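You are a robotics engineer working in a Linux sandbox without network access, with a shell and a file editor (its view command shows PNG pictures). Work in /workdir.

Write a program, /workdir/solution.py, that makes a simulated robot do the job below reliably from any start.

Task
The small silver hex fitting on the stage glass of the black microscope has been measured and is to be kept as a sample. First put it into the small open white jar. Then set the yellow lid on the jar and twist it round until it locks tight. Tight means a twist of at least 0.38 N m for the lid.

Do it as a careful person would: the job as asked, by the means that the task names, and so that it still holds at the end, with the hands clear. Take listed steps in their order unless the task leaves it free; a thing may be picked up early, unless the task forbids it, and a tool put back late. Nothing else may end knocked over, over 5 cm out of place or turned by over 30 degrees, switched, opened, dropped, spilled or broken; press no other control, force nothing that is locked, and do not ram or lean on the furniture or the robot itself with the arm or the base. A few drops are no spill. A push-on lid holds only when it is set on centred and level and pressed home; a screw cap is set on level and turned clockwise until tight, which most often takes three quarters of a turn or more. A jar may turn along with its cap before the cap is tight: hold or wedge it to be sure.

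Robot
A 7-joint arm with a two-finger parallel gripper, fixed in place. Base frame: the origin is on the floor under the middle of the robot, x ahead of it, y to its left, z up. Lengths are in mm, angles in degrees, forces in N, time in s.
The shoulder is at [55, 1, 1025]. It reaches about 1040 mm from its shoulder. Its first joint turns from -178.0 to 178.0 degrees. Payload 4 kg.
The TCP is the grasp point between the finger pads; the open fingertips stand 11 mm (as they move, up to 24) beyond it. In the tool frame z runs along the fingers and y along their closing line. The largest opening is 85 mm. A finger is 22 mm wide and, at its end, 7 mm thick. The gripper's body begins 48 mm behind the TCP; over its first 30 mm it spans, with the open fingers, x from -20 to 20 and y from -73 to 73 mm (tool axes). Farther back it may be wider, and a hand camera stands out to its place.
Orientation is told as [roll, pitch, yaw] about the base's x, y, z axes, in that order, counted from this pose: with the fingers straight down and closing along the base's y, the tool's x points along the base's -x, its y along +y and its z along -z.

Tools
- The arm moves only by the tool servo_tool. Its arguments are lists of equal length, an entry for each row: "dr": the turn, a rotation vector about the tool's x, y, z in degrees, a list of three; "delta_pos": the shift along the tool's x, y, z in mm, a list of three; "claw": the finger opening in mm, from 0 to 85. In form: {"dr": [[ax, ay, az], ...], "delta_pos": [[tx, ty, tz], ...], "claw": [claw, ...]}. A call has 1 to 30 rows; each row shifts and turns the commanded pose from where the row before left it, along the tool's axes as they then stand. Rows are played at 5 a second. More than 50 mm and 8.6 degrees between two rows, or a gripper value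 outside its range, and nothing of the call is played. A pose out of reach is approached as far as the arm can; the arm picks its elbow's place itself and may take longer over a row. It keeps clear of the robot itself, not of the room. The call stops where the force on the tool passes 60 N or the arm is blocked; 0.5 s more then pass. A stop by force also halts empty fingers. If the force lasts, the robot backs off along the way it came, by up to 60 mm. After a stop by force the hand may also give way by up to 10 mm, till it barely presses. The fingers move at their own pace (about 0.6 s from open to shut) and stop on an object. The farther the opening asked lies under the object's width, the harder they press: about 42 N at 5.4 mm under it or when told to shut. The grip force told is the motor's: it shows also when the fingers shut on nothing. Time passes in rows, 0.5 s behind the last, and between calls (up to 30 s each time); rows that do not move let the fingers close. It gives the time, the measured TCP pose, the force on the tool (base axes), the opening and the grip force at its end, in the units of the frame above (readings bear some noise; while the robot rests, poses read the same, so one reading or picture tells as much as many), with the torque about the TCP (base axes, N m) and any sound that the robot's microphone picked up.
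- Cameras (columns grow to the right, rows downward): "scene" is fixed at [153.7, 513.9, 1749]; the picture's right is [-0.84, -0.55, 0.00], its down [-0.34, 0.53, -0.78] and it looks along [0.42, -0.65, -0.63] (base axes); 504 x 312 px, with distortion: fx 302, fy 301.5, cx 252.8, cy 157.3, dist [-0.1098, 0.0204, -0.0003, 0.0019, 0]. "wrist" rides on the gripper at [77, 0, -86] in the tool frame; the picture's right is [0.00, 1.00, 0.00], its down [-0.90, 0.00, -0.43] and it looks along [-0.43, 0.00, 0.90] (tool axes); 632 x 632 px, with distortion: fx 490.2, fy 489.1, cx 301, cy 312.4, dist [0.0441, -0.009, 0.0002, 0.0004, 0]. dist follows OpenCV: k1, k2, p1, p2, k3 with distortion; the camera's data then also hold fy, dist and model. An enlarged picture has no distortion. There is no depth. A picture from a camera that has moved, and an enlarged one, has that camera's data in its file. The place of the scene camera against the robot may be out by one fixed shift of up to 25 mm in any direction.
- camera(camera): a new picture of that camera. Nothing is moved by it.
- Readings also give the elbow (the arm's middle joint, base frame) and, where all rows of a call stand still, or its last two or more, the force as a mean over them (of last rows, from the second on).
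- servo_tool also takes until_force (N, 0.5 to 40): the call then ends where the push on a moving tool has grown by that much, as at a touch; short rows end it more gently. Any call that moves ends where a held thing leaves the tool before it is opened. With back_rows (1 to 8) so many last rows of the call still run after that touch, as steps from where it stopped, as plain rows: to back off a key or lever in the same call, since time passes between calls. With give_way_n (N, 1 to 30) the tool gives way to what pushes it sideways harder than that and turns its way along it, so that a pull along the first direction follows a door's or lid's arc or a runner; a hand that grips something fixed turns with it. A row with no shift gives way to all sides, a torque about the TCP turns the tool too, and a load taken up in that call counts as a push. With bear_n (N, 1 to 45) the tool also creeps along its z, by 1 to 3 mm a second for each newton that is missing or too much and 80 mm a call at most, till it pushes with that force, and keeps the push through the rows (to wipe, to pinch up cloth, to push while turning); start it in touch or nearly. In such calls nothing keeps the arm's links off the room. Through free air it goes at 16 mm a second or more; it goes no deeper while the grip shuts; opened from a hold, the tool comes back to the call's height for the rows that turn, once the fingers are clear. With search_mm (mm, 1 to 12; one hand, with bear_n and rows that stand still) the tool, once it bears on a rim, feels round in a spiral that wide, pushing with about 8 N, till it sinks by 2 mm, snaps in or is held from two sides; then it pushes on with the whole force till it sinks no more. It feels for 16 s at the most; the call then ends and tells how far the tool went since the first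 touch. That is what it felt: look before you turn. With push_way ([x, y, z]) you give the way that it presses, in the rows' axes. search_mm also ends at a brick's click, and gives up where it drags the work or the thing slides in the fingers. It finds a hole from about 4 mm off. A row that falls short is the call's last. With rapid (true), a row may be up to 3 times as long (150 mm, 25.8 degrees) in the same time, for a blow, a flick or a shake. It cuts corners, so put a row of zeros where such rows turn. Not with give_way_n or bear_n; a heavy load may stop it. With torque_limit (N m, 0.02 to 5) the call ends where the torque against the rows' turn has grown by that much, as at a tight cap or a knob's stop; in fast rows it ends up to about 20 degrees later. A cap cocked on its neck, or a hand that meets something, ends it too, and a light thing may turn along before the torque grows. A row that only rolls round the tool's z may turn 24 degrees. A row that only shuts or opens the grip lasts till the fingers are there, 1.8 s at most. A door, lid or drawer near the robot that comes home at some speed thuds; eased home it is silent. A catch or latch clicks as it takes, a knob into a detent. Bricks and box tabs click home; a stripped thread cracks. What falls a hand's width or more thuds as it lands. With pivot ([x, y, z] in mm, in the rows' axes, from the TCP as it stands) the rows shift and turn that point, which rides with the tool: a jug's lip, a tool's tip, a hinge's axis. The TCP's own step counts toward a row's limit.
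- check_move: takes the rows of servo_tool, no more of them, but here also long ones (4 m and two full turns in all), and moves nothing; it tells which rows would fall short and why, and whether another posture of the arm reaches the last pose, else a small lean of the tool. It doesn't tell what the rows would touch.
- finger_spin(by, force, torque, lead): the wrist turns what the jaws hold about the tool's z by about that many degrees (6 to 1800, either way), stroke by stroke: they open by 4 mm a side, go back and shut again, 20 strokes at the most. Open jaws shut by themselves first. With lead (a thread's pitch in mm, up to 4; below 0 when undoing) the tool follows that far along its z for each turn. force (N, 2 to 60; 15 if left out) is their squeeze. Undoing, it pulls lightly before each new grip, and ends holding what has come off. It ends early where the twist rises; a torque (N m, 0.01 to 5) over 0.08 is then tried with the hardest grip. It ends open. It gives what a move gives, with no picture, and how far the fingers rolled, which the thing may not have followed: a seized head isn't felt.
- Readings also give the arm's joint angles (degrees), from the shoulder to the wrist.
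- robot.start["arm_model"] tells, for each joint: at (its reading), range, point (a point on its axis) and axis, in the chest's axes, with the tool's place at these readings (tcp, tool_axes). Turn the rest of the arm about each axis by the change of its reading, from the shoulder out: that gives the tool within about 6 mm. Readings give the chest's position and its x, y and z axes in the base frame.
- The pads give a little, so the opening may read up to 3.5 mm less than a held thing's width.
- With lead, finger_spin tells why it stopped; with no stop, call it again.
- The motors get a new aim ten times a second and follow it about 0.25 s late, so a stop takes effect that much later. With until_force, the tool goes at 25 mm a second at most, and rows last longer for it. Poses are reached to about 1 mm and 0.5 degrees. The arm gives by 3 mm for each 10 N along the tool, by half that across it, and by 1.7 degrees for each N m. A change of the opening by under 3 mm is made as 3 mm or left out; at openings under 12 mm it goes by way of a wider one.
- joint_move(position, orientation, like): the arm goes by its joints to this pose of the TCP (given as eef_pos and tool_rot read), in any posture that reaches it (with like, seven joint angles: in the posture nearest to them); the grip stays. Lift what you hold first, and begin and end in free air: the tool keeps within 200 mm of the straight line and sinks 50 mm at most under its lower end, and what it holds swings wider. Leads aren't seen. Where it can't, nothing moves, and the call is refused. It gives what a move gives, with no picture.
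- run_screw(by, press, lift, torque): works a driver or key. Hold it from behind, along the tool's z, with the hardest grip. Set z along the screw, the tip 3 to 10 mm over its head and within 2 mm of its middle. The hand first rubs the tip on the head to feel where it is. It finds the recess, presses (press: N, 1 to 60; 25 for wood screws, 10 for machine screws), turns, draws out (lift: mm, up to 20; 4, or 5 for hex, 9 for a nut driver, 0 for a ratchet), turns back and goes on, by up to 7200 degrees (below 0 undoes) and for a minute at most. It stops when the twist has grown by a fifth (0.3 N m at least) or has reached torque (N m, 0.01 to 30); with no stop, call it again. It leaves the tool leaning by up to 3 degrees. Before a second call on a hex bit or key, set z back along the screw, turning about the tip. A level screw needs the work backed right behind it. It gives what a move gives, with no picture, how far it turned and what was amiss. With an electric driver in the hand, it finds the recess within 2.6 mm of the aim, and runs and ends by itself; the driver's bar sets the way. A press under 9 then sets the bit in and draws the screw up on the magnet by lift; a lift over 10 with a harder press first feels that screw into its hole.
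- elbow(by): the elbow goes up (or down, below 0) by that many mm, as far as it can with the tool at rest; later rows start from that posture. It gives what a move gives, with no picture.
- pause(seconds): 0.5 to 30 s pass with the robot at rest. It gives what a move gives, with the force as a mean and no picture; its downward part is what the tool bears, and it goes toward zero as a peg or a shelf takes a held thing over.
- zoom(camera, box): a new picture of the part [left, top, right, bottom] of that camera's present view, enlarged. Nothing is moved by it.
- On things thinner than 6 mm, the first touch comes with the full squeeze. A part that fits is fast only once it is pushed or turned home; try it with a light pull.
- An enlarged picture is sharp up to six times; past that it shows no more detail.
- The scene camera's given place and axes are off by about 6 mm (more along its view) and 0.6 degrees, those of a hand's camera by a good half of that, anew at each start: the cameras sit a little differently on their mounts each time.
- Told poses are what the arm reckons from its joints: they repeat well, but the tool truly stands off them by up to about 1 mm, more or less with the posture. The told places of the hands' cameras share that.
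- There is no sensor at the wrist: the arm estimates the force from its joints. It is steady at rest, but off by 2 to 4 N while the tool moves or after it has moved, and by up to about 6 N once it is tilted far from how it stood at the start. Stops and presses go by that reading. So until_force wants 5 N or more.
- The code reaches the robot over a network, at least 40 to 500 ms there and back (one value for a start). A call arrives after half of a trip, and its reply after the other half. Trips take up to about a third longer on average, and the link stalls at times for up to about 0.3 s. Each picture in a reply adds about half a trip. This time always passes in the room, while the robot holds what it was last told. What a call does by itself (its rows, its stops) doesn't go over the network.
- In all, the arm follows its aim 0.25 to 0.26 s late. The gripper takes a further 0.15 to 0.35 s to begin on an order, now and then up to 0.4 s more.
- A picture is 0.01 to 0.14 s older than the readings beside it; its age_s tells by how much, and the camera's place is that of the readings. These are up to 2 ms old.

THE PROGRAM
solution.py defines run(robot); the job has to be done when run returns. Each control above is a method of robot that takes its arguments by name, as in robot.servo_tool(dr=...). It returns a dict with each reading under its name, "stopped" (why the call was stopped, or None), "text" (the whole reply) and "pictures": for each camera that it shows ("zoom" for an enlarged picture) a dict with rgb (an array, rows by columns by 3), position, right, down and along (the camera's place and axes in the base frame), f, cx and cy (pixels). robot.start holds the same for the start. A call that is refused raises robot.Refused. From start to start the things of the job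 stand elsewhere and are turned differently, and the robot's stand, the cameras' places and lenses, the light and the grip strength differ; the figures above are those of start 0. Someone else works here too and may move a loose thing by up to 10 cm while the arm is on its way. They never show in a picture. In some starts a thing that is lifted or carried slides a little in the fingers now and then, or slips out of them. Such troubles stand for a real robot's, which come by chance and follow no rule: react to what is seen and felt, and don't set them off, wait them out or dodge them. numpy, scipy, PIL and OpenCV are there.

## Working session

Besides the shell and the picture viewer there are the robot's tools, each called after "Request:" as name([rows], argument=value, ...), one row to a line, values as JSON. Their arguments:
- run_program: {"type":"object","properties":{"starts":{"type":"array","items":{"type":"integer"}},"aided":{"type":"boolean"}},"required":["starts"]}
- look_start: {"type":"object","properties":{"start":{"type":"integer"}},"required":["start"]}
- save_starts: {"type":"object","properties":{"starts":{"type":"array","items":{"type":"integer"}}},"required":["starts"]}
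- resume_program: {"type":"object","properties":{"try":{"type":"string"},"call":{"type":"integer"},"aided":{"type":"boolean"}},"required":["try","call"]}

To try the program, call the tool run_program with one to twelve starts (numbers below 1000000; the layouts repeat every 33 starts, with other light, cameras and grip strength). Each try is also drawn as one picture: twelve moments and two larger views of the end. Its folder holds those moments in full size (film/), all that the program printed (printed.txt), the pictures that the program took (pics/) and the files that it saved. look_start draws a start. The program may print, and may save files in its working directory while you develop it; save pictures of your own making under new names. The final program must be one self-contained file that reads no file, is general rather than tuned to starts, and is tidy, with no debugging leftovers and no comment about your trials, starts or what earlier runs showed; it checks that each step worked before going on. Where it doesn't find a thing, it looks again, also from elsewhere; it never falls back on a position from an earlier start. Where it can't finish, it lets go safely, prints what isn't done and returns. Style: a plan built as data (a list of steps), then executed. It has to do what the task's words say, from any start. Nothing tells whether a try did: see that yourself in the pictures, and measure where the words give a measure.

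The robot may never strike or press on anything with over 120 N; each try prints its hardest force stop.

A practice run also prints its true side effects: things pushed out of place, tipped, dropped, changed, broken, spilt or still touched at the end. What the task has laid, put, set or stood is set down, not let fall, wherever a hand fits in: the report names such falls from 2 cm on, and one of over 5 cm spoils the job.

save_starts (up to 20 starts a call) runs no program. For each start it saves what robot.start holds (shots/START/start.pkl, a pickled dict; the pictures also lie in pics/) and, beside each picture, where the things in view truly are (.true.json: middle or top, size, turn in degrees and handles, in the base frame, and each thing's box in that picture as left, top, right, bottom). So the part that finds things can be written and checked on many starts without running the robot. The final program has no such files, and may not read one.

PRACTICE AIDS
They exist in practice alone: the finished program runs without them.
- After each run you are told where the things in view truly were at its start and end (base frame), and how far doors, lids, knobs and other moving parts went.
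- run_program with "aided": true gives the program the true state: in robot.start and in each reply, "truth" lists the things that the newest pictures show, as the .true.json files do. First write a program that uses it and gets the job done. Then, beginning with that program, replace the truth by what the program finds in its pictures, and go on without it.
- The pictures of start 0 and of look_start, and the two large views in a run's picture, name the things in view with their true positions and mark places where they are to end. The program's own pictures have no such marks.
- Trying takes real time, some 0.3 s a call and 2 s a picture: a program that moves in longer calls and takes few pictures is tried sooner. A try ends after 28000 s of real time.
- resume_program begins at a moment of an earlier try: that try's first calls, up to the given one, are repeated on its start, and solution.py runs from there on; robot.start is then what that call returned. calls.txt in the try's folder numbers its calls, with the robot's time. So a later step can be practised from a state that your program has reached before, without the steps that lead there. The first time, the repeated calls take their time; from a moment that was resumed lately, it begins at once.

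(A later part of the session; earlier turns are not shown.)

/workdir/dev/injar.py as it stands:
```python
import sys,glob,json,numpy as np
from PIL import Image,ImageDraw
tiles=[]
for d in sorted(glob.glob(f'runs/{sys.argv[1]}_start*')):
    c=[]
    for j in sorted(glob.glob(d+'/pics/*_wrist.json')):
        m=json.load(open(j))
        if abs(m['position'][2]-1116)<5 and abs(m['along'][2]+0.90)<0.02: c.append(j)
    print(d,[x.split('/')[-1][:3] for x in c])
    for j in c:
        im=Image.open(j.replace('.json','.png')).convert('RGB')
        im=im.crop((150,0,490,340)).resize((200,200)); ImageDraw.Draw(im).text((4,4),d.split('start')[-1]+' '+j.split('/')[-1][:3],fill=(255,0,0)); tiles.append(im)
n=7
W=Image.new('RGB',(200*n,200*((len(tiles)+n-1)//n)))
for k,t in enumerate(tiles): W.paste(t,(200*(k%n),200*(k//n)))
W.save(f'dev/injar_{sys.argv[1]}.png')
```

Request:
run_program(starts=[231,235,237,240,243,245,248,251,254,257,259,263])

```text
start 231: the program ran to its end; ended at 357 s after 191 calls; force stops 0; side effects: none; picture: runs/099_start231/film.png
truly, at the start (base frame, mm): hex fitting middle [668.0, -235.0, 1155.0], turned 179.0 degrees; yellow-lidded specimen jar middle [479.0, 144.0, 943.0], turned 160.0 degrees; measuring microscope lamp dial middle [541.0, -90.0, 978.0], turned to 180.0 degrees (shut 0.0, open 180.0); lid middle [550.0, 220.0, 921.0], turned -90.0 degrees; measuring microscope front feed screw middle [524.0, -263.0, 1062.0], turned to 0.0 degrees (shut -3600.0, open 3600.0); measuring microscope stage middle [690.0, -201.0, 1114.0], slid to 0.0 (shut -20.0, open 20.0); measuring microscope cross slide middle [689.0, -200.0, 1062.0], slid to 0.0 (shut -20.0, open 20.0)
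truly, at the end (base frame, mm): yellow-lidded specimen jar middle [481.0, 144.0, 943.0], turned -46.0 degrees; lid middle [481.0, 144.0, 968.0], turned -135.0 degrees; third counter unit shallow drawer middle [630.0, 155.0, 766.0], slid to 0.0 (shut 0.0, open 394.0); measuring microscope front feed screw middle [524.0, -263.0, 1062.0], turned to 0.0 degrees (shut -3600.0, open 3600.0); measuring microscope cross slide middle [689.0, -200.0, 1062.0], slid to 0.0 (shut -20.0, open 20.0); micrometer case middle [650.0, 420.0, 926.0], turned -90.0 degrees; measuring microscope stage middle [690.0, -201.0, 1114.0], slid to 0.0 (shut -20.0, open 20.0)
truly, parts that move: measuring microscope lamp dial turns from 0 (shut) to 180 (open) degrees: 180 at the start, 180 to 180 on the way, 180 at the end; measuring microscope front feed screw turns from -3600 (shut) to 3600 (open) degrees: 0 at the start, 0 to 0 on the way, 0 at the end; measuring microscope stage slides from -20 (shut) to 20 (open) mm: 0 at the start, 0 to 0 on the way, 0 at the end; measuring microscope cross slide slides from -20 (shut) to 20 (open) mm: 0 at the start, 0 to 0 on the way, 0 at the end; measuring microscope head slides from 0 (shut) to 40 (open) mm: 10 at the start, 10 to 10 on the way, 10 at the end; third counter unit shallow drawer slides from 0 (shut) to 394 (open) mm: 0 at the start, 0 to 0 on the way, 0 at the end; measuring microscope side feed screw turns from -3600 (shut) to 3600 (open) degrees: 0 at the start, 0 to 0 on the way, 0 at the end; third counter unit medium drawer slides from 0 (shut) to 394 (open) mm: 0 at the start, 0 to 0 on the way, 0 at the end
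The lid bore a twist of 0.50 N m.
The lid bore a twist of 0.54 N m.
The lid bore a twist of 0.57 N m.
The fitting is in the jar and the lid is tight.

start 235: the program ran to its end; ended at 376 s after 192 calls; force stops 0; side effects: none; picture: runs/099_start235/film.png
truly, at the start (base frame, mm): hex fitting middle [743.0, -209.0, 1155.0], turned -68.0 degrees; yellow-lidded specimen jar middle [738.0, 131.0, 943.0], turned -35.0 degrees; measuring microscope lamp dial middle [591.0, -140.0, 978.0], turned to 180.0 degrees (shut 0.0, open 180.0); lid middle [550.0, 256.0, 921.0], turned -90.0 degrees; measuring microscope front feed screw middle [574.0, -313.0, 1062.0], turned to 0.0 degrees (shut -3600.0, open 3600.0)
truly, at the end (base frame, mm): yellow-lidded specimen jar middle [738.0, 131.0, 943.0], turned 136.0 degrees; lid middle [738.0, 131.0, 968.0], turned -176.0 degrees; instrument case middle [900.0, 176.0, 944.0], turned -90.0 degrees; instrument case middle [850.0, 376.0, 927.0], turned -93.0 degrees; measuring microscope cross slide middle [739.0, -250.0, 1062.0], slid to 0.0 (shut -20.0, open 20.0); measuring microscope stage middle [740.0, -251.0, 1114.0], slid to 0.0 (shut -20.0, open 20.0); micrometer case middle [650.0, 456.0, 926.0], turned -90.0 degrees; measuring microscope front feed screw middle [574.0, -313.0, 1062.0], turned to 0.0 degrees (shut -3600.0, open 3600.0)
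truly, parts that move: measuring microscope lamp dial turns from 0 (shut) to 180 (open) degrees: 180 at the start, 180 to 180 on the way, 180 at the end; measuring microscope front feed screw turns from -3600 (shut) to 3600 (open) degrees: 0 at the start, 0 to 0 on the way, 0 at the end; measuring microscope head slides from 0 (shut) to 40 (open) mm: 10 at the start, 10 to 10 on the way, 10 at the end; measuring microscope stage slides from -20 (shut) to 20 (open) mm: 0 at the start, 0 to 0 on the way, 0 at the end; measuring microscope cross slide slides from -20 (shut) to 20 (open) mm: 0 at the start, 0 to 0 on the way, 0 at the end; third counter unit shallow drawer slides from 0 (shut) to 394 (open) mm: 0 at the start, 0 to 0 on the way, 0 at the end; measuring microscope side feed screw turns from -3600 (shut) to 3600 (open) degrees: 0 at the start, 0 to 0 on the way, 0 at the end; fourth counter unit shallow drawer slides from 0 (shut) to 394 (open) mm: 0 at the start, 0 to 0 on the way, 0 at the end
The lid bore a twist of 0.48 N m.
The lid bore a twist of 0.52 N m.
The lid bore a twist of 0.57 N m.
The fitting is in the jar and the lid is tight.

start 237: the program ran to its end; ended at 352 s after 187 calls; force stops 0; side effects: none; picture: runs/099_start237/film.png
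truly, at the start (base frame, mm): hex fitting middle [681.0, -208.0, 1155.0], turned 79.0 degrees; yellow-lidded specimen jar middle [635.0, 289.0, 943.0], turned 84.0 degrees; measuring microscope lamp dial middle [541.0, -90.0, 978.0], turned to 180.0 degrees (shut 0.0, open 180.0); measuring microscope front feed screw middle [524.0, -263.0, 1062.0], turned to 0.0 degrees (shut -3600.0, open 3600.0); measuring microscope stage middle [690.0, -201.0, 1114.0], slid to 0.0 (shut -20.0, open 20.0); measuring microscope cross slide middle [689.0, -200.0, 1062.0], slid to 0.0 (shut -20.0, open 20.0); measuring microscope head middle [735.0, -200.0, 1423.0], slid to 10.0 (shut 0.0, open 40.0); fourth counter unit shallow drawer middle [630.0, -310.0, 765.0], slid to 0.0 (shut 0.0, open 394.0)
truly, at the end (base frame, mm): yellow-lidded specimen jar middle [637.0, 289.0, 943.0], turned -119.0 degrees; lid middle [637.0, 289.0, 968.0], turned 169.0 degrees; instrument case middle [850.0, 242.0, 944.0], turned -90.0 degrees; instrument case middle [799.0, 442.0, 927.0], turned -92.0 degrees; micrometer case middle [600.0, 522.0, 926.0], turned -90.0 degrees; outside micrometer middle [600.0, 517.0, 935.0], turned -90.0 degrees; third counter unit shallow drawer middle [630.0, 155.0, 766.0], slid to 0.0 (shut 0.0, open 394.0); measuring microscope lamp dial middle [541.0, -90.0, 978.0], turned to 180.0 degrees (shut 0.0, open 180.0); digital indicator data button middle [741.0, 625.0, 1069.0], slid to -0.0 (shut 0.0, open 3.0); digital indicator power button middle [741.0, 655.0, 1069.0], slid to -0.0 (shut 0.0, open 3.0); digital indicator head middle [797.0, 639.0, 1079.0], slid to 60.0 (shut 0.0, open 60.0)
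truly, parts that move: measuring microscope lamp dial turns from 0 (shut) to 180 (open) degrees: 180 at the start, 180 to 180 on the way, 180 at the end; measuring microscope front feed screw turns from -3600 (shut) to 3600 (open) degrees: 0 at the start, 0 to 0 on the way, 0 at the end; measuring microscope stage slides from -20 (shut) to 20 (open) mm: 0 at the start, 0 to 0 on the way, 0 at the end; measuring microscope cross slide slides from -20 (shut) to 20 (open) mm: 0 at the start, 0 to 0 on the way, 0 at the end; measuring microscope head slides from 0 (shut) to 40 (open) mm: 10 at the start, 10 to 10 on the way, 10 at the end; fourth counter unit shallow drawer slides from 0 (shut) to 394 (open) mm: 0 at the start, 0 to 0 on the way, 0 at the end; third counter unit shallow drawer slides from 0 (shut) to 394 (open) mm: 0 at the start, 0 to 0 on the way, 0 at the end; digital indicator data button slides from 0 (shut) to 3 (open) mm: -0 at the start, -0 to -0 on the way, -0 at the end
make room round the jar: the fingers did not shut on the jar
The lid bore a twist of 0.46 N m.
The lid bore a twist of 0.55 N m.
The lid bore a twist of 0.54 N m.
The fitting is in the jar and the lid is tight.

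start 240: the program ran to its end; ended at 312 s after 172 calls; force stops 0; side effects: none; picture: runs/099_start240/film.png
truly, at the start (base frame, mm): hex fitting middle [633.0, -252.0, 1155.0], turned -97.0 degrees; yellow-lidded specimen jar middle [521.0, 139.0, 943.0], turned -55.0 degrees; measuring microscope lamp dial middle [541.0, -90.0, 978.0], turned to 180.0 degrees (shut 0.0, open 180.0); lid middle [500.0, 322.0, 921.0], turned -90.0 degrees; measuring microscope stage middle [690.0, -201.0, 1114.0], slid to 0.0 (shut -20.0, open 20.0); measuring microscope cross slide middle [689.0, -200.0, 1062.0], slid to 0.0 (shut -20.0, open 20.0); measuring microscope front feed screw middle [524.0, -263.0, 1062.0], turned to 0.0 degrees (shut -3600.0, open 3600.0); third counter unit shallow drawer middle [630.0, 155.0, 766.0], slid to 0.0 (shut 0.0, open 394.0); instrument case middle [850.0, 242.0, 944.0], turned -90.0 degrees
truly, at the end (base frame, mm): yellow-lidded specimen jar middle [524.0, 138.0, 943.0], turned 82.0 degrees; lid middle [524.0, 138.0, 968.0], turned 166.0 degrees; measuring microscope cross slide middle [689.0, -200.0, 1062.0], slid to 0.0 (shut -20.0, open 20.0); measuring microscope stage middle [690.0, -201.0, 1114.0], slid to 0.0 (shut -20.0, open 20.0); measuring microscope front feed screw middle [524.0, -263.0, 1062.0], turned to 0.0 degrees (shut -3600.0, open 3600.0); instrument case middle [850.0, 242.0, 944.0], turned -90.0 degrees
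truly, parts that move: measuring microscope lamp dial turns from 0 (shut) to 180 (open) degrees: 180 at the start, 180 to 180 on the way, 180 at the end; measuring microscope stage slides from -20 (shut) to 20 (open) mm: 0 at the start, 0 to 0 on the way, 0 at the end; measuring microscope cross slide slides from -20 (shut) to 20 (open) mm: 0 at the start, 0 to 0 on the way, 0 at the end; measuring microscope front feed screw turns from -3600 (shut) to 3600 (open) degrees: 0 at the start, 0 to 0 on the way, 0 at the end; third counter unit shallow drawer slides from 0 (shut) to 394 (open) mm: 0 at the start, 0 to 0 on the way, 0 at the end; measuring microscope head slides from 0 (shut) to 40 (open) mm: 10 at the start, 10 to 10 on the way, 10 at the end; measuring microscope side feed screw turns from -3600 (shut) to 3600 (open) degrees: 0 at the start, 0 to 0 on the way, 0 at the end; fourth counter unit shallow drawer slides from 0 (shut) to 394 (open) mm: 0 at the start, 0 to 0 on the way, 0 at the end
The lid bore a twist of 0.51 N m.
The lid bore a twist of 0.61 N m.
The lid bore a twist of 0.54 N m.
The fitting is in the jar and the lid is tight.

start 243: the program ran to its end; ended at 4480 s after 1341 calls; force stops 0; side effects: scope fitting on the floor; picture: runs/099_start243/film.png
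truly, at the start (base frame, mm): hex fitting middle [705.0, 17.0, 1155.0], turned 160.0 degrees; yellow-lidded specimen jar middle [504.0, 276.0, 943.0], turned -21.0 degrees; measuring microscope front feed screw middle [524.0, -13.0, 1062.0], turned to 0.0 degrees (shut -3600.0, open 3600.0); measuring microscope lamp dial middle [541.0, 160.0, 978.0], turned to 180.0 degrees (shut 0.0, open 180.0); measuring microscope stage middle [690.0, 49.0, 1114.0], slid to 0.0 (shut -20.0, open 20.0); measuring microscope cross slide middle [689.0, 50.0, 1062.0], slid to 0.0 (shut -20.0, open 20.0); measuring microscope side feed screw middle [693.0, -216.0, 1124.0], turned to 0.0 degrees (shut -3600.0, open 3600.0); fourth counter unit shallow drawer middle [630.0, -60.0, 765.0], slid to 0.0 (shut 0.0, open 394.0)
truly, at the end (base frame, mm): hex fitting middle [45.0, 267.0, 15.0], turned 34.0 degrees; yellow-lidded specimen jar middle [504.0, 276.0, 943.0], turned -16.0 degrees; measuring microscope lamp dial middle [541.0, 160.0, 978.0], turned to 180.0 degrees (shut 0.0, open 180.0); lid middle [500.0, 515.0, 921.0], turned -90.0 degrees; measuring microscope front feed screw middle [524.0, -13.0, 1062.0], turned to 0.0 degrees (shut -3600.0, open 3600.0); measuring microscope stage middle [690.0, 49.0, 1114.0], slid to 0.0 (shut -20.0, open 20.0); measuring microscope cross slide middle [689.0, 50.0, 1062.0], slid to 0.0 (shut -20.0, open 20.0); third counter unit shallow drawer middle [630.0, 405.0, 766.0], slid to 0.0 (shut 0.0, open 394.0); instrument case middle [850.0, 435.0, 944.0], turned -90.0 degrees
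truly, parts that move: measuring microscope front feed screw turns from -3600 (shut) to 3600 (open) degrees: 0 at the start, 0 to 0 on the way, 0 at the end; measuring microscope lamp dial turns from 0 (shut) to 180 (open) degrees: 180 at the start, 180 to 180 on the way, 180 at the end; measuring microscope stage slides from -20 (shut) to 20 (open) mm: 0 at the start, 0 to 0 on the way, 0 at the end; measuring microscope cross slide slides from -20 (shut) to 20 (open) mm: 0 at the start, 0 to 0 on the way, 0 at the end; measuring microscope side feed screw turns from -3600 (shut) to 3600 (open) degrees: 0 at the start, 0 to 0 on the way, 0 at the end; fourth counter unit shallow drawer slides from 0 (shut) to 394 (open) mm: 0 at the start, 0 to 0 on the way, 0 at the end; measuring microscope head slides from 0 (shut) to 40 (open) mm: 10 at the start, 10 to 10 on the way, 10 at the end; measuring microscope power button slides from 0 (shut) to 3 (open) mm: -0 at the start, -0 to -0 on the way, -0 at the end
take the fitting: the fitting is not as it was
put the fitting into the jar: the arm did not get there (stopped in row 23: the held thing left the tool; the commanded pose is now the measured one)
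find the fitting: the fitting is not to be seen
find the fitting: the fitting is not to be seen
find the fitting: the fitting is not to be seen
find the fitting: the fitting is not to be seen
shift the fitting to where it can be taken: the fitting is not as it was
find the fitting: the fitting is not to be seen
find the fitting: the fitting is not to be seen
shift the fitting to where it can be taken: the fitting is not as it was
find the fitting: the fitting is not to be seen
take the fitting: the fitting is not as it was
Not done: find the fitting; shift the fitting to where it can be taken; take the fitting; put the fitting into the jar; take the lid; set the lid on the jar; run the lid down its thread; wedge the jar; twist the lid tight; put the jar back.

start 245: the program ran to its end; ended at 389 s after 194 calls; force stops 0; side effects: none; picture: runs/099_start245/film.png
truly, at the start (base frame, mm): hex fitting middle [589.0, -322.0, 1155.0], turned 87.0 degrees; yellow-lidded specimen jar middle [596.0, -83.0, 943.0], turned 110.0 degrees; measuring microscope stage middle [590.0, -351.0, 1114.0], slid to 0.0 (shut -20.0, open 20.0); lid middle [400.0, 112.0, 921.0], turned -90.0 degrees; instrument case middle [750.0, 32.0, 944.0], turned -90.0 degrees; instrument case middle [700.0, 232.0, 927.0], turned -93.0 degrees; measuring microscope head middle [635.0, -350.0, 1423.0], slid to 10.0 (shut 0.0, open 40.0); micrometer case middle [500.0, 312.0, 926.0], turned -90.0 degrees
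truly, at the end (base frame, mm): yellow-lidded specimen jar middle [597.0, -83.0, 943.0], turned -160.0 degrees; lid middle [597.0, -83.0, 968.0], turned 95.0 degrees; instrument case middle [750.0, 32.0, 944.0], turned -90.0 degrees; measuring microscope lamp dial middle [441.0, -240.0, 978.0], turned to 180.0 degrees (shut 0.0, open 180.0); measuring microscope cross slide middle [589.0, -350.0, 1062.0], slid to 0.0 (shut -20.0, open 20.0); measuring microscope stage middle [590.0, -351.0, 1114.0], slid to 0.0 (shut -20.0, open 20.0); measuring microscope front feed screw middle [424.0, -413.0, 1062.0], turned to 0.0 degrees (shut -3600.0, open 3600.0); micrometer case middle [500.0, 312.0, 926.0], turned -90.0 degrees
truly, parts that move: measuring microscope stage slides from -20 (shut) to 20 (open) mm: 0 at the start, 0 to 0 on the way, 0 at the end; measuring microscope head slides from 0 (shut) to 40 (open) mm: 10 at the start, 10 to 10 on the way, 10 at the end; measuring microscope lamp dial turns from 0 (shut) to 180 (open) degrees: 180 at the start, 180 to 180 on the way, 180 at the end; measuring microscope cross slide slides from -20 (shut) to 20 (open) mm: 0 at the start, 0 to 0 on the way, 0 at the end; measuring microscope front feed screw turns from -3600 (shut) to 3600 (open) degrees: 0 at the start, 0 to 0 on the way, 0 at the end; third counter unit shallow drawer slides from 0 (shut) to 394 (open) mm: 0 at the start, 0 to 0 on the way, 0 at the end; measuring microscope side feed screw turns from -3600 (shut) to 3600 (open) degrees: 0 at the start, 0 to 0 on the way, 0 at the end; fourth counter unit shallow drawer slides from 0 (shut) to 394 (open) mm: 0 at the start, 0 to 0 on the way, 0 at the end
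The lid bore a twist of 0.47 N m.
The lid bore a twist of 0.54 N m.
The lid bore a twist of 0.53 N m.
The fitting is in the jar and the lid is tight.

start 248: the program ran to its end; ended at 397 s after 226 calls; force stops 1, the hardest at 60 N; side effects: none; picture: runs/099_start248/film.png
truly, at the start (base frame, mm): hex fitting middle [363.0, -659.0, 1155.0], turned -140.0 degrees; yellow-lidded specimen jar middle [559.0, -317.0, 943.0], turned -10.0 degrees; lid middle [470.0, -159.0, 921.0], turned -135.0 degrees; outside micrometer middle [678.0, -92.0, 935.0], turned -135.0 degrees; micrometer case middle [682.0, -88.0, 926.0], turned -135.0 degrees; measuring microscope lamp dial middle [319.0, -446.0, 978.0], turned to 180.0 degrees (shut 0.0, open 180.0)
truly, at the end (base frame, mm): yellow-lidded specimen jar middle [556.0, -314.0, 943.0], turned 77.0 degrees; lid middle [556.0, -314.0, 968.0], turned 45.0 degrees; instrument case middle [661.0, -463.0, 944.0], turned -135.0 degrees; third counter unit shallow drawer middle [555.0, -336.0, 766.0], slid to 0.0 (shut 0.0, open 394.0); instrument case middle [767.0, -286.0, 927.0], turned -138.0 degrees; micrometer case middle [682.0, -88.0, 926.0], turned -135.0 degrees; outside micrometer middle [678.0, -92.0, 935.0], turned -135.0 degrees; measuring microscope cross slide middle [346.0, -629.0, 1062.0], slid to 0.0 (shut -20.0, open 20.0); measuring microscope stage middle [346.0, -630.0, 1114.0], slid to 0.0 (shut -20.0, open 20.0); measuring microscope front feed screw middle [185.0, -556.0, 1062.0], turned to 0.0 degrees (shut -3600.0, open 3600.0)
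truly, parts that move: measuring microscope lamp dial turns from 0 (shut) to 180 (open) degrees: 180 at the start, 180 to 180 on the way, 180 at the end; measuring microscope front feed screw turns from -3600 (shut) to 3600 (open) degrees: 0 at the start, 0 to 0 on the way, 0 at the end; measuring microscope head slides from 0 (shut) to 40 (open) mm: 10 at the start, 10 to 10 on the way, 10 at the end; measuring microscope stage slides from -20 (shut) to 20 (open) mm: 0 at the start, 0 to 0 on the way, 0 at the end; third counter unit shallow drawer slides from 0 (shut) to 394 (open) mm: 0 at the start, 0 to 0 on the way, 0 at the end; measuring microscope cross slide slides from -20 (shut) to 20 (open) mm: 0 at the start, 0 to 0 on the way, 0 at the end; measuring microscope side feed screw turns from -3600 (shut) to 3600 (open) degrees: 0 at the start, 0 to 0 on the way, 0 at the end; fourth counter unit shallow drawer slides from 0 (shut) to 394 (open) mm: 0 at the start, 0 to 0 on the way, 0 at the end
put the fitting into the jar: the arm did not get there (stopped in row 5: the held thing left the tool; the commanded pose is now the measured one)
The lid bore a twist of 0.44 N m.
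The lid bore a twist of 0.50 N m.
twist the lid tight: the push on the lid's edge grew too hard
The lid bore a twist of 0.34 N m.
The lid bore a twist of 0.54 N m.
The fitting is in the jar and the lid is tight.

start 251: the program ran to its end; ended at 505 s after 258 calls; force stops 0; side effects: none; picture: runs/099_start251/film.png
truly, at the start (base frame, mm): hex fitting middle [754.0, 35.0, 1155.0], turned -176.0 degrees; yellow-lidded specimen jar middle [622.0, 175.0, 943.0], turned -63.0 degrees; measuring microscope lamp dial middle [623.0, 0.0, 978.0], turned to 180.0 degrees (shut 0.0, open 180.0); measuring microscope front feed screw middle [733.0, -134.0, 1062.0], turned to 0.0 degrees (shut -3600.0, open 3600.0); measuring microscope stage middle [807.0, 28.0, 1114.0], slid to 0.0 (shut -20.0, open 20.0); measuring microscope cross slide middle [806.0, 27.0, 1062.0], slid to 0.0 (shut -20.0, open 20.0); lid middle [325.0, 241.0, 921.0], turned -45.0 degrees
truly, at the end (base frame, mm): yellow-lidded specimen jar middle [608.0, 189.0, 943.0], turned 35.0 degrees; lid middle [608.0, 189.0, 968.0], turned 158.0 degrees; measuring microscope lamp dial middle [623.0, 0.0, 978.0], turned to 180.0 degrees (shut 0.0, open 180.0); instrument case middle [629.0, 432.0, 944.0], turned -45.0 degrees; measuring microscope cross slide middle [806.0, 27.0, 1062.0], slid to 0.0 (shut -20.0, open 20.0); measuring microscope stage middle [807.0, 28.0, 1114.0], slid to 0.0 (shut -20.0, open 20.0); measuring microscope front feed screw middle [733.0, -134.0, 1062.0], turned to 0.0 degrees (shut -3600.0, open 3600.0); instrument case middle [452.0, 538.0, 927.0], turned -48.0 degrees; micrometer case middle [254.0, 453.0, 926.0], turned -45.0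 degrees
truly, parts that move: measuring microscope lamp dial turns from 0 (shut) to 180 (open) degrees: 180 at the start, 180 to 180 on the way, 180 at the end; measuring microscope front feed screw turns from -3600 (shut) to 3600 (open) degrees: 0 at the start, 0 to 0 on the way, 0 at the end; measuring microscope stage slides from -20 (shut) to 20 (open) mm: 0 at the start, 0 to 0 on the way, 0 at the end; measuring microscope cross slide slides from -20 (shut) to 20 (open) mm: 0 at the start, 0 to 0 on the way, 0 at the end; measuring microscope head slides from 0 (shut) to 40 (open) mm: 10 at the start, 10 to 10 on the way, 10 at the end; third counter unit shallow drawer slides from 0 (shut) to 394 (open) mm: 0 at the start, 0 to 0 on the way, 0 at the end; measuring microscope side feed screw turns from -3600 (shut) to 3600 (open) degrees: 0 at the start, 0 to 0 on the way, 0 at the end; fourth counter unit shallow drawer slides from 0 (shut) to 394 (open) mm: 0 at the start, 0 to 0 on the way, 0 at the end
take the fitting: the fitting is not as it was
put the fitting into the jar: the jar is not where it was
The lid bore a twist of 0.40 N m.
The lid bore a twist of 0.43 N m.
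The lid bore a twist of 0.45 N m.
The lid bore a twist of 0.46 N m.
The fitting is in the jar and the lid is tight.

start 254: the program ran to its end; ended at 468 s after 262 calls; force stops 0; side effects: none; picture: runs/099_start254/film.png
truly, at the start (base frame, mm): hex fitting middle [736.0, -191.0, 1155.0], turned -17.0 degrees; yellow-lidded specimen jar middle [505.0, -47.0, 943.0], turned -93.0 degrees; measuring microscope lamp dial middle [591.0, -140.0, 978.0], turned to 180.0 degrees (shut 0.0, open 180.0); lid middle [550.0, 139.0, 921.0], turned -90.0 degrees; measuring microscope front feed screw middle [574.0, -313.0, 1062.0], turned to 0.0 degrees (shut -3600.0, open 3600.0); measuring microscope stage middle [740.0, -251.0, 1114.0], slid to 0.0 (shut -20.0, open 20.0); measuring microscope cross slide middle [739.0, -250.0, 1062.0], slid to 0.0 (shut -20.0, open 20.0)
truly, at the end (base frame, mm): yellow-lidded specimen jar middle [521.0, -31.0, 943.0], turned 31.0 degrees; lid middle [521.0, -31.0, 968.0], turned 129.0 degrees; measuring microscope lamp dial middle [591.0, -140.0, 978.0], turned to 180.0 degrees (shut 0.0, open 180.0); measuring microscope front feed screw middle [574.0, -313.0, 1062.0], turned to 0.0 degrees (shut -3600.0, open 3600.0); measuring microscope cross slide middle [739.0, -250.0, 1062.0], slid to 0.0 (shut -20.0, open 20.0); measuring microscope stage middle [740.0, -251.0, 1114.0], slid to 0.0 (shut -20.0, open 20.0); micrometer case middle [650.0, 339.0, 926.0], turned -90.0 degrees; instrument case middle [900.0, 59.0, 944.0], turned -90.0 degrees
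truly, parts that move: measuring microscope lamp dial turns from 0 (shut) to 180 (open) degrees: 180 at the start, 180 to 180 on the way, 180 at the end; measuring microscope front feed screw turns from -3600 (shut) to 3600 (open) degrees: 0 at the start, 0 to 0 on the way, 0 at the end; measuring microscope stage slides from -20 (shut) to 20 (open) mm: 0 at the start, 0 to 0 on the way, 0 at the end; measuring microscope cross slide slides from -20 (shut) to 20 (open) mm: 0 at the start, 0 to 0 on the way, 0 at the end; measuring microscope head slides from 0 (shut) to 40 (open) mm: 10 at the start, 10 to 10 on the way, 10 at the end; third counter unit shallow drawer slides from 0 (shut) to 394 (open) mm: 0 at the start, 0 to 0 on the way, 0 at the end; measuring microscope side feed screw turns from -3600 (shut) to 3600 (open) degrees: 0 at the start, 0 to 0 on the way, 0 at the end; fourth counter unit shallow drawer slides from 0 (shut) to 394 (open) mm: 0 at the start, 0 to 0 on the way, 0 at the end
put the fitting into the jar: the jar is not where it was
wedge the jar: the arm did not get there (stopped in row 6: the held thing left the tool; the commanded pose is now the measured one)
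The lid bore a twist of 0.46 N m.
The lid bore a twist of 0.52 N m.
The lid bore a twist of 0.54 N m.
The fitting is in the jar and the lid is tight.

start 257: the program ran to its end; ended at 452 s after 247 calls; force stops 0; side effects: none; picture: runs/099_start257/film.png
truly, at the start (base frame, mm): hex fitting middle [724.0, -268.0, 1155.0], turned 177.0 degrees; yellow-lidded specimen jar middle [506.0, -100.0, 943.0], turned -66.0 degrees; measuring microscope lamp dial middle [541.0, -190.0, 978.0], turned to 180.0 degrees (shut 0.0, open 180.0); lid middle [471.0, 120.0, 921.0], turned -90.0 degrees; measuring microscope front feed screw middle [524.0, -363.0, 1062.0], turned to 0.0 degrees (shut -3600.0, open 3600.0); measuring microscope stage middle [690.0, -301.0, 1114.0], slid to 0.0 (shut -20.0, open 20.0); measuring microscope cross slide middle [689.0, -300.0, 1062.0], slid to 0.0 (shut -20.0, open 20.0); instrument case middle [821.0, 40.0, 944.0], turned -90.0 degrees; third counter unit shallow drawer middle [630.0, 55.0, 766.0], slid to 0.0 (shut 0.0, open 394.0); measuring microscope head middle [735.0, -300.0, 1423.0], slid to 10.0 (shut 0.0, open 40.0)
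truly, at the end (base frame, mm): yellow-lidded specimen jar middle [507.0, -79.0, 943.0], turned 54.0 degrees; lid middle [507.0, -79.0, 968.0], turned 137.0 degrees; measuring microscope lamp dial middle [541.0, -190.0, 978.0], turned to 180.0 degrees (shut 0.0, open 180.0); measuring microscope cross slide middle [689.0, -300.0, 1062.0], slid to 0.0 (shut -20.0, open 20.0); measuring microscope stage middle [690.0, -301.0, 1114.0], slid to 0.0 (shut -20.0, open 20.0); third counter unit shallow drawer middle [630.0, 55.0, 766.0], slid to 0.0 (shut 0.0, open 394.0); instrument case middle [824.0, 46.0, 944.0], turned -93.0 degrees
truly, parts that move: measuring microscope lamp dial turns from 0 (shut) to 180 (open) degrees: 180 at the start, 180 to 180 on the way, 180 at the end; measuring microscope front feed screw turns from -3600 (shut) to 3600 (open) degrees: 0 at the start, 0 to 0 on the way, 0 at the end; measuring microscope stage slides from -20 (shut) to 20 (open) mm: 0 at the start, 0 to 0 on the way, 0 at the end; measuring microscope cross slide slides from -20 (shut) to 20 (open) mm: 0 at the start, 0 to 0 on the way, 0 at the end; third counter unit shallow drawer slides from 0 (shut) to 394 (open) mm: 0 at the start, 0 to 0 on the way, 0 at the end; measuring microscope head slides from 0 (shut) to 40 (open) mm: 10 at the start, 10 to 10 on the way, 10 at the end; fourth counter unit shallow drawer slides from 0 (shut) to 394 (open) mm: 0 at the start, 0 to 0 on the way, 0 at the end; measuring microscope side feed screw turns from -3600 (shut) to 3600 (open) degrees: 0 at the start, 0 to 0 on the way, 0 at the end
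make room round the jar: the jar is not where it was
put the fitting into the jar: the arm did not get there (stopped in row 10: the held thing left the tool; the commanded pose is now the measured one)
take the fitting: the arm did not get there (stopped in row 1: the force on the tool changed by as much as was asked; the commanded pose now lies on the row's line, as far along as the tool got)
take the fitting: the arm did not get there (stopped in row 1: the force on the tool changed by as much as was asked; the commanded pose now lies on the row's line, as far along as the tool got)
take the fitting: the arm did not get there (stopped in row 3: the force on the tool changed by as much as was asked; the commanded pose now lies on the row's line, as far along as the tool got)
The lid bore a twist of 0.45 N m.
The lid bore a twist of 0.49 N m.
The lid bore a twist of 0.47 N m.
The fitting is in the jar and the lid is tight.

start 259: the program ran to its end; ended at 434 s after 249 calls; force stops 0; side effects: none; picture: runs/099_start259/film.png
truly, at the start (base frame, mm): hex fitting middle [703.0, -147.0, 1155.0], turned -53.0 degrees; yellow-lidded specimen jar middle [631.0, 134.0, 943.0], turned 81.0 degrees; measuring microscope lamp dial middle [591.0, -90.0, 978.0], turned to 180.0 degrees (shut 0.0, open 180.0); lid middle [573.0, 220.0, 921.0], turned -90.0 degrees; measuring microscope front feed screw middle [574.0, -263.0, 1062.0], turned to 0.0 degrees (shut -3600.0, open 3600.0); measuring microscope stage middle [740.0, -201.0, 1114.0], slid to 0.0 (shut -20.0, open 20.0); measuring microscope cross slide middle [739.0, -200.0, 1062.0], slid to 0.0 (shut -20.0, open 20.0); third counter unit shallow drawer middle [680.0, 155.0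, 766.0], slid to 0.0 (shut 0.0, open 394.0)
truly, at the end (base frame, mm): yellow-lidded specimen jar middle [632.0, 136.0, 943.0], turned -131.0 degrees; lid middle [632.0, 136.0, 968.0], turned 165.0 degrees; measuring microscope cross slide middle [739.0, -200.0, 1062.0], slid to 0.0 (shut -20.0, open 20.0); measuring microscope stage middle [740.0, -201.0, 1114.0], slid to 0.0 (shut -20.0, open 20.0); instrument case middle [923.0, 140.0, 944.0], turned -90.0 degrees; micrometer case middle [673.0, 420.0, 926.0], turned -90.0 degrees; outside micrometer middle [673.0, 415.0, 935.0], turned -90.0 degrees; measuring microscope front feed screw middle [574.0, -263.0, 1062.0], turned to 0.0 degrees (shut -3600.0, open 3600.0)
truly, parts that move: measuring microscope lamp dial turns from 0 (shut) to 180 (open) degrees: 180 at the start, 180 to 180 on the way, 180 at the end; measuring microscope front feed screw turns from -3600 (shut) to 3600 (open) degrees: 0 at the start, 0 to 0 on the way, 0 at the end; measuring microscope stage slides from -20 (shut) to 20 (open) mm: 0 at the start, 0 to 0 on the way, 0 at the end; measuring microscope cross slide slides from -20 (shut) to 20 (open) mm: 0 at the start, 0 to 0 on the way, 0 at the end; third counter unit shallow drawer slides from 0 (shut) to 394 (open) mm: 0 at the start, 0 to 0 on the way, 0 at the end; measuring microscope head slides from 0 (shut) to 40 (open) mm: 10 at the start, 10 to 10 on the way, 10 at the end; measuring microscope side feed screw turns from -3600 (shut) to 3600 (open) degrees: 0 at the start, 0 to 0 on the way, 0 at the end
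take the fitting: the arm did not get there (stopped in row 3: the held thing left the tool; the commanded pose is now the measured one)
take the fitting: the arm did not get there (stopped in row 3: the held thing left the tool; the commanded pose is now the measured one)
take the fitting: the arm did not get there (stopped in row 3: the held thing left the tool; the commanded pose is now the measured one)
The lid bore a twist of 0.48 N m.
The lid bore a twist of 0.58 N m.
The lid bore a twist of 0.46 N m.
The fitting is in the jar and the lid is tight.

start 263: the program ran to its end; ended at 358 s after 189 calls; force stops 0; side effects: none; picture: runs/099_start263/film.png
truly, at the start (base frame, mm): hex fitting middle [642.0, -228.0, 1155.0], turned -146.0 degrees; yellow-lidded specimen jar middle [475.0, 354.0, 943.0], turned -39.0 degrees; measuring microscope lamp dial middle [541.0, -140.0, 978.0], turned to 180.0 degrees (shut 0.0, open 180.0); measuring microscope front feed screw middle [524.0, -313.0, 1062.0], turned to 0.0 degrees (shut -3600.0, open 3600.0); lid middle [500.0, 234.0, 921.0], turned -90.0 degrees; measuring microscope stage middle [690.0, -251.0, 1114.0], slid to 0.0 (shut -20.0, open 20.0); measuring microscope cross slide middle [689.0, -250.0, 1062.0], slid to 0.0 (shut -20.0, open 20.0)
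truly, at the end (base frame, mm): yellow-lidded specimen jar middle [472.0, 355.0, 943.0], turned 102.0 degrees; lid middle [472.0, 355.0, 968.0], turned -156.0 degrees; outside micrometer middle [600.0, 429.0, 935.0], turned -90.0 degrees; micrometer case middle [600.0, 434.0, 926.0], turned -90.0 degrees; instrument case middle [800.0, 354.0, 927.0], turned -93.0 degrees
truly, parts that move: measuring microscope lamp dial turns from 0 (shut) to 180 (open) degrees: 180 at the start, 180 to 180 on the way, 180 at the end; measuring microscope front feed screw turns from -3600 (shut) to 3600 (open) degrees: 0 at the start, 0 to 0 on the way, 0 at the end; measuring microscope stage slides from -20 (shut) to 20 (open) mm: 0 at the start, 0 to 0 on the way, 0 at the end; measuring microscope cross slide slides from -20 (shut) to 20 (open) mm: 0 at the start, 0 to 0 on the way, 0 at the end; measuring microscope head slides from 0 (shut) to 40 (open) mm: 10 at the start, 10 to 10 on the way, 10 at the end; third counter unit shallow drawer slides from 0 (shut) to 394 (open) mm: 0 at the start, 0 to 0 on the way, 0 at the end; measuring microscope side feed screw turns from -3600 (shut) to 3600 (open) degrees: 0 at the start, 0 to 0 on the way, 0 at the end; fourth counter unit shallow drawer slides from 0 (shut) to 394 (open) mm: 0 at the start, 0 to 0 on the way, 0 at the end
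make room round the jar: the fingers did not shut on the jar
The lid bore a twist of 0.46 N m.
The lid bore a twist of 0.53 N m.
The lid bore a twist of 0.52 N m.
The fitting is in the jar and the lid is tight.
```

```bash
cd /workdir && python dev/injar.py 098; python dev/injar.py 099; ls dev/injar_09*.png; cmp solution.py dev/solution_v098.py && echo same; ls runs/099_start243 | head; wc -l solution.py
```

```text
runs/098_start200 ['088', '101']
runs/098_start205 ['087', '097', '109']
runs/098_start219 ['095', '107']
runs/098_start223 ['099', '110', '121']
runs/098_start227 ['129', '139', '150']
runs/098_start229 ['064', '078']
runs/099_start231 ['088', '101']
runs/099_start235 ['087', '100']
runs/099_start237 ['084', '096']
runs/099_start240 ['062', '075']
runs/099_start243 ['106', '110', '116', '130', '135', '285', '426', '568', '708', '824', '965']
runs/099_start245 ['090', '102']
runs/099_start248 ['069', '081']
runs/099_start251 ['073', '107', '137', '148']
runs/099_start254 ['118', '147', '158']
runs/099_start257 ['095', '152', '163']
runs/099_start259 ['059', '088', '120', '151', '162']
runs/099_start263 ['081', '092']
dev/injar_090.png
dev/injar_091.png
dev/injar_092.png
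dev/injar_098.png
dev/injar_099.png
same
calls.txt
film
film.png
pics
printed.txt
solution.py
1594 solution.py
```

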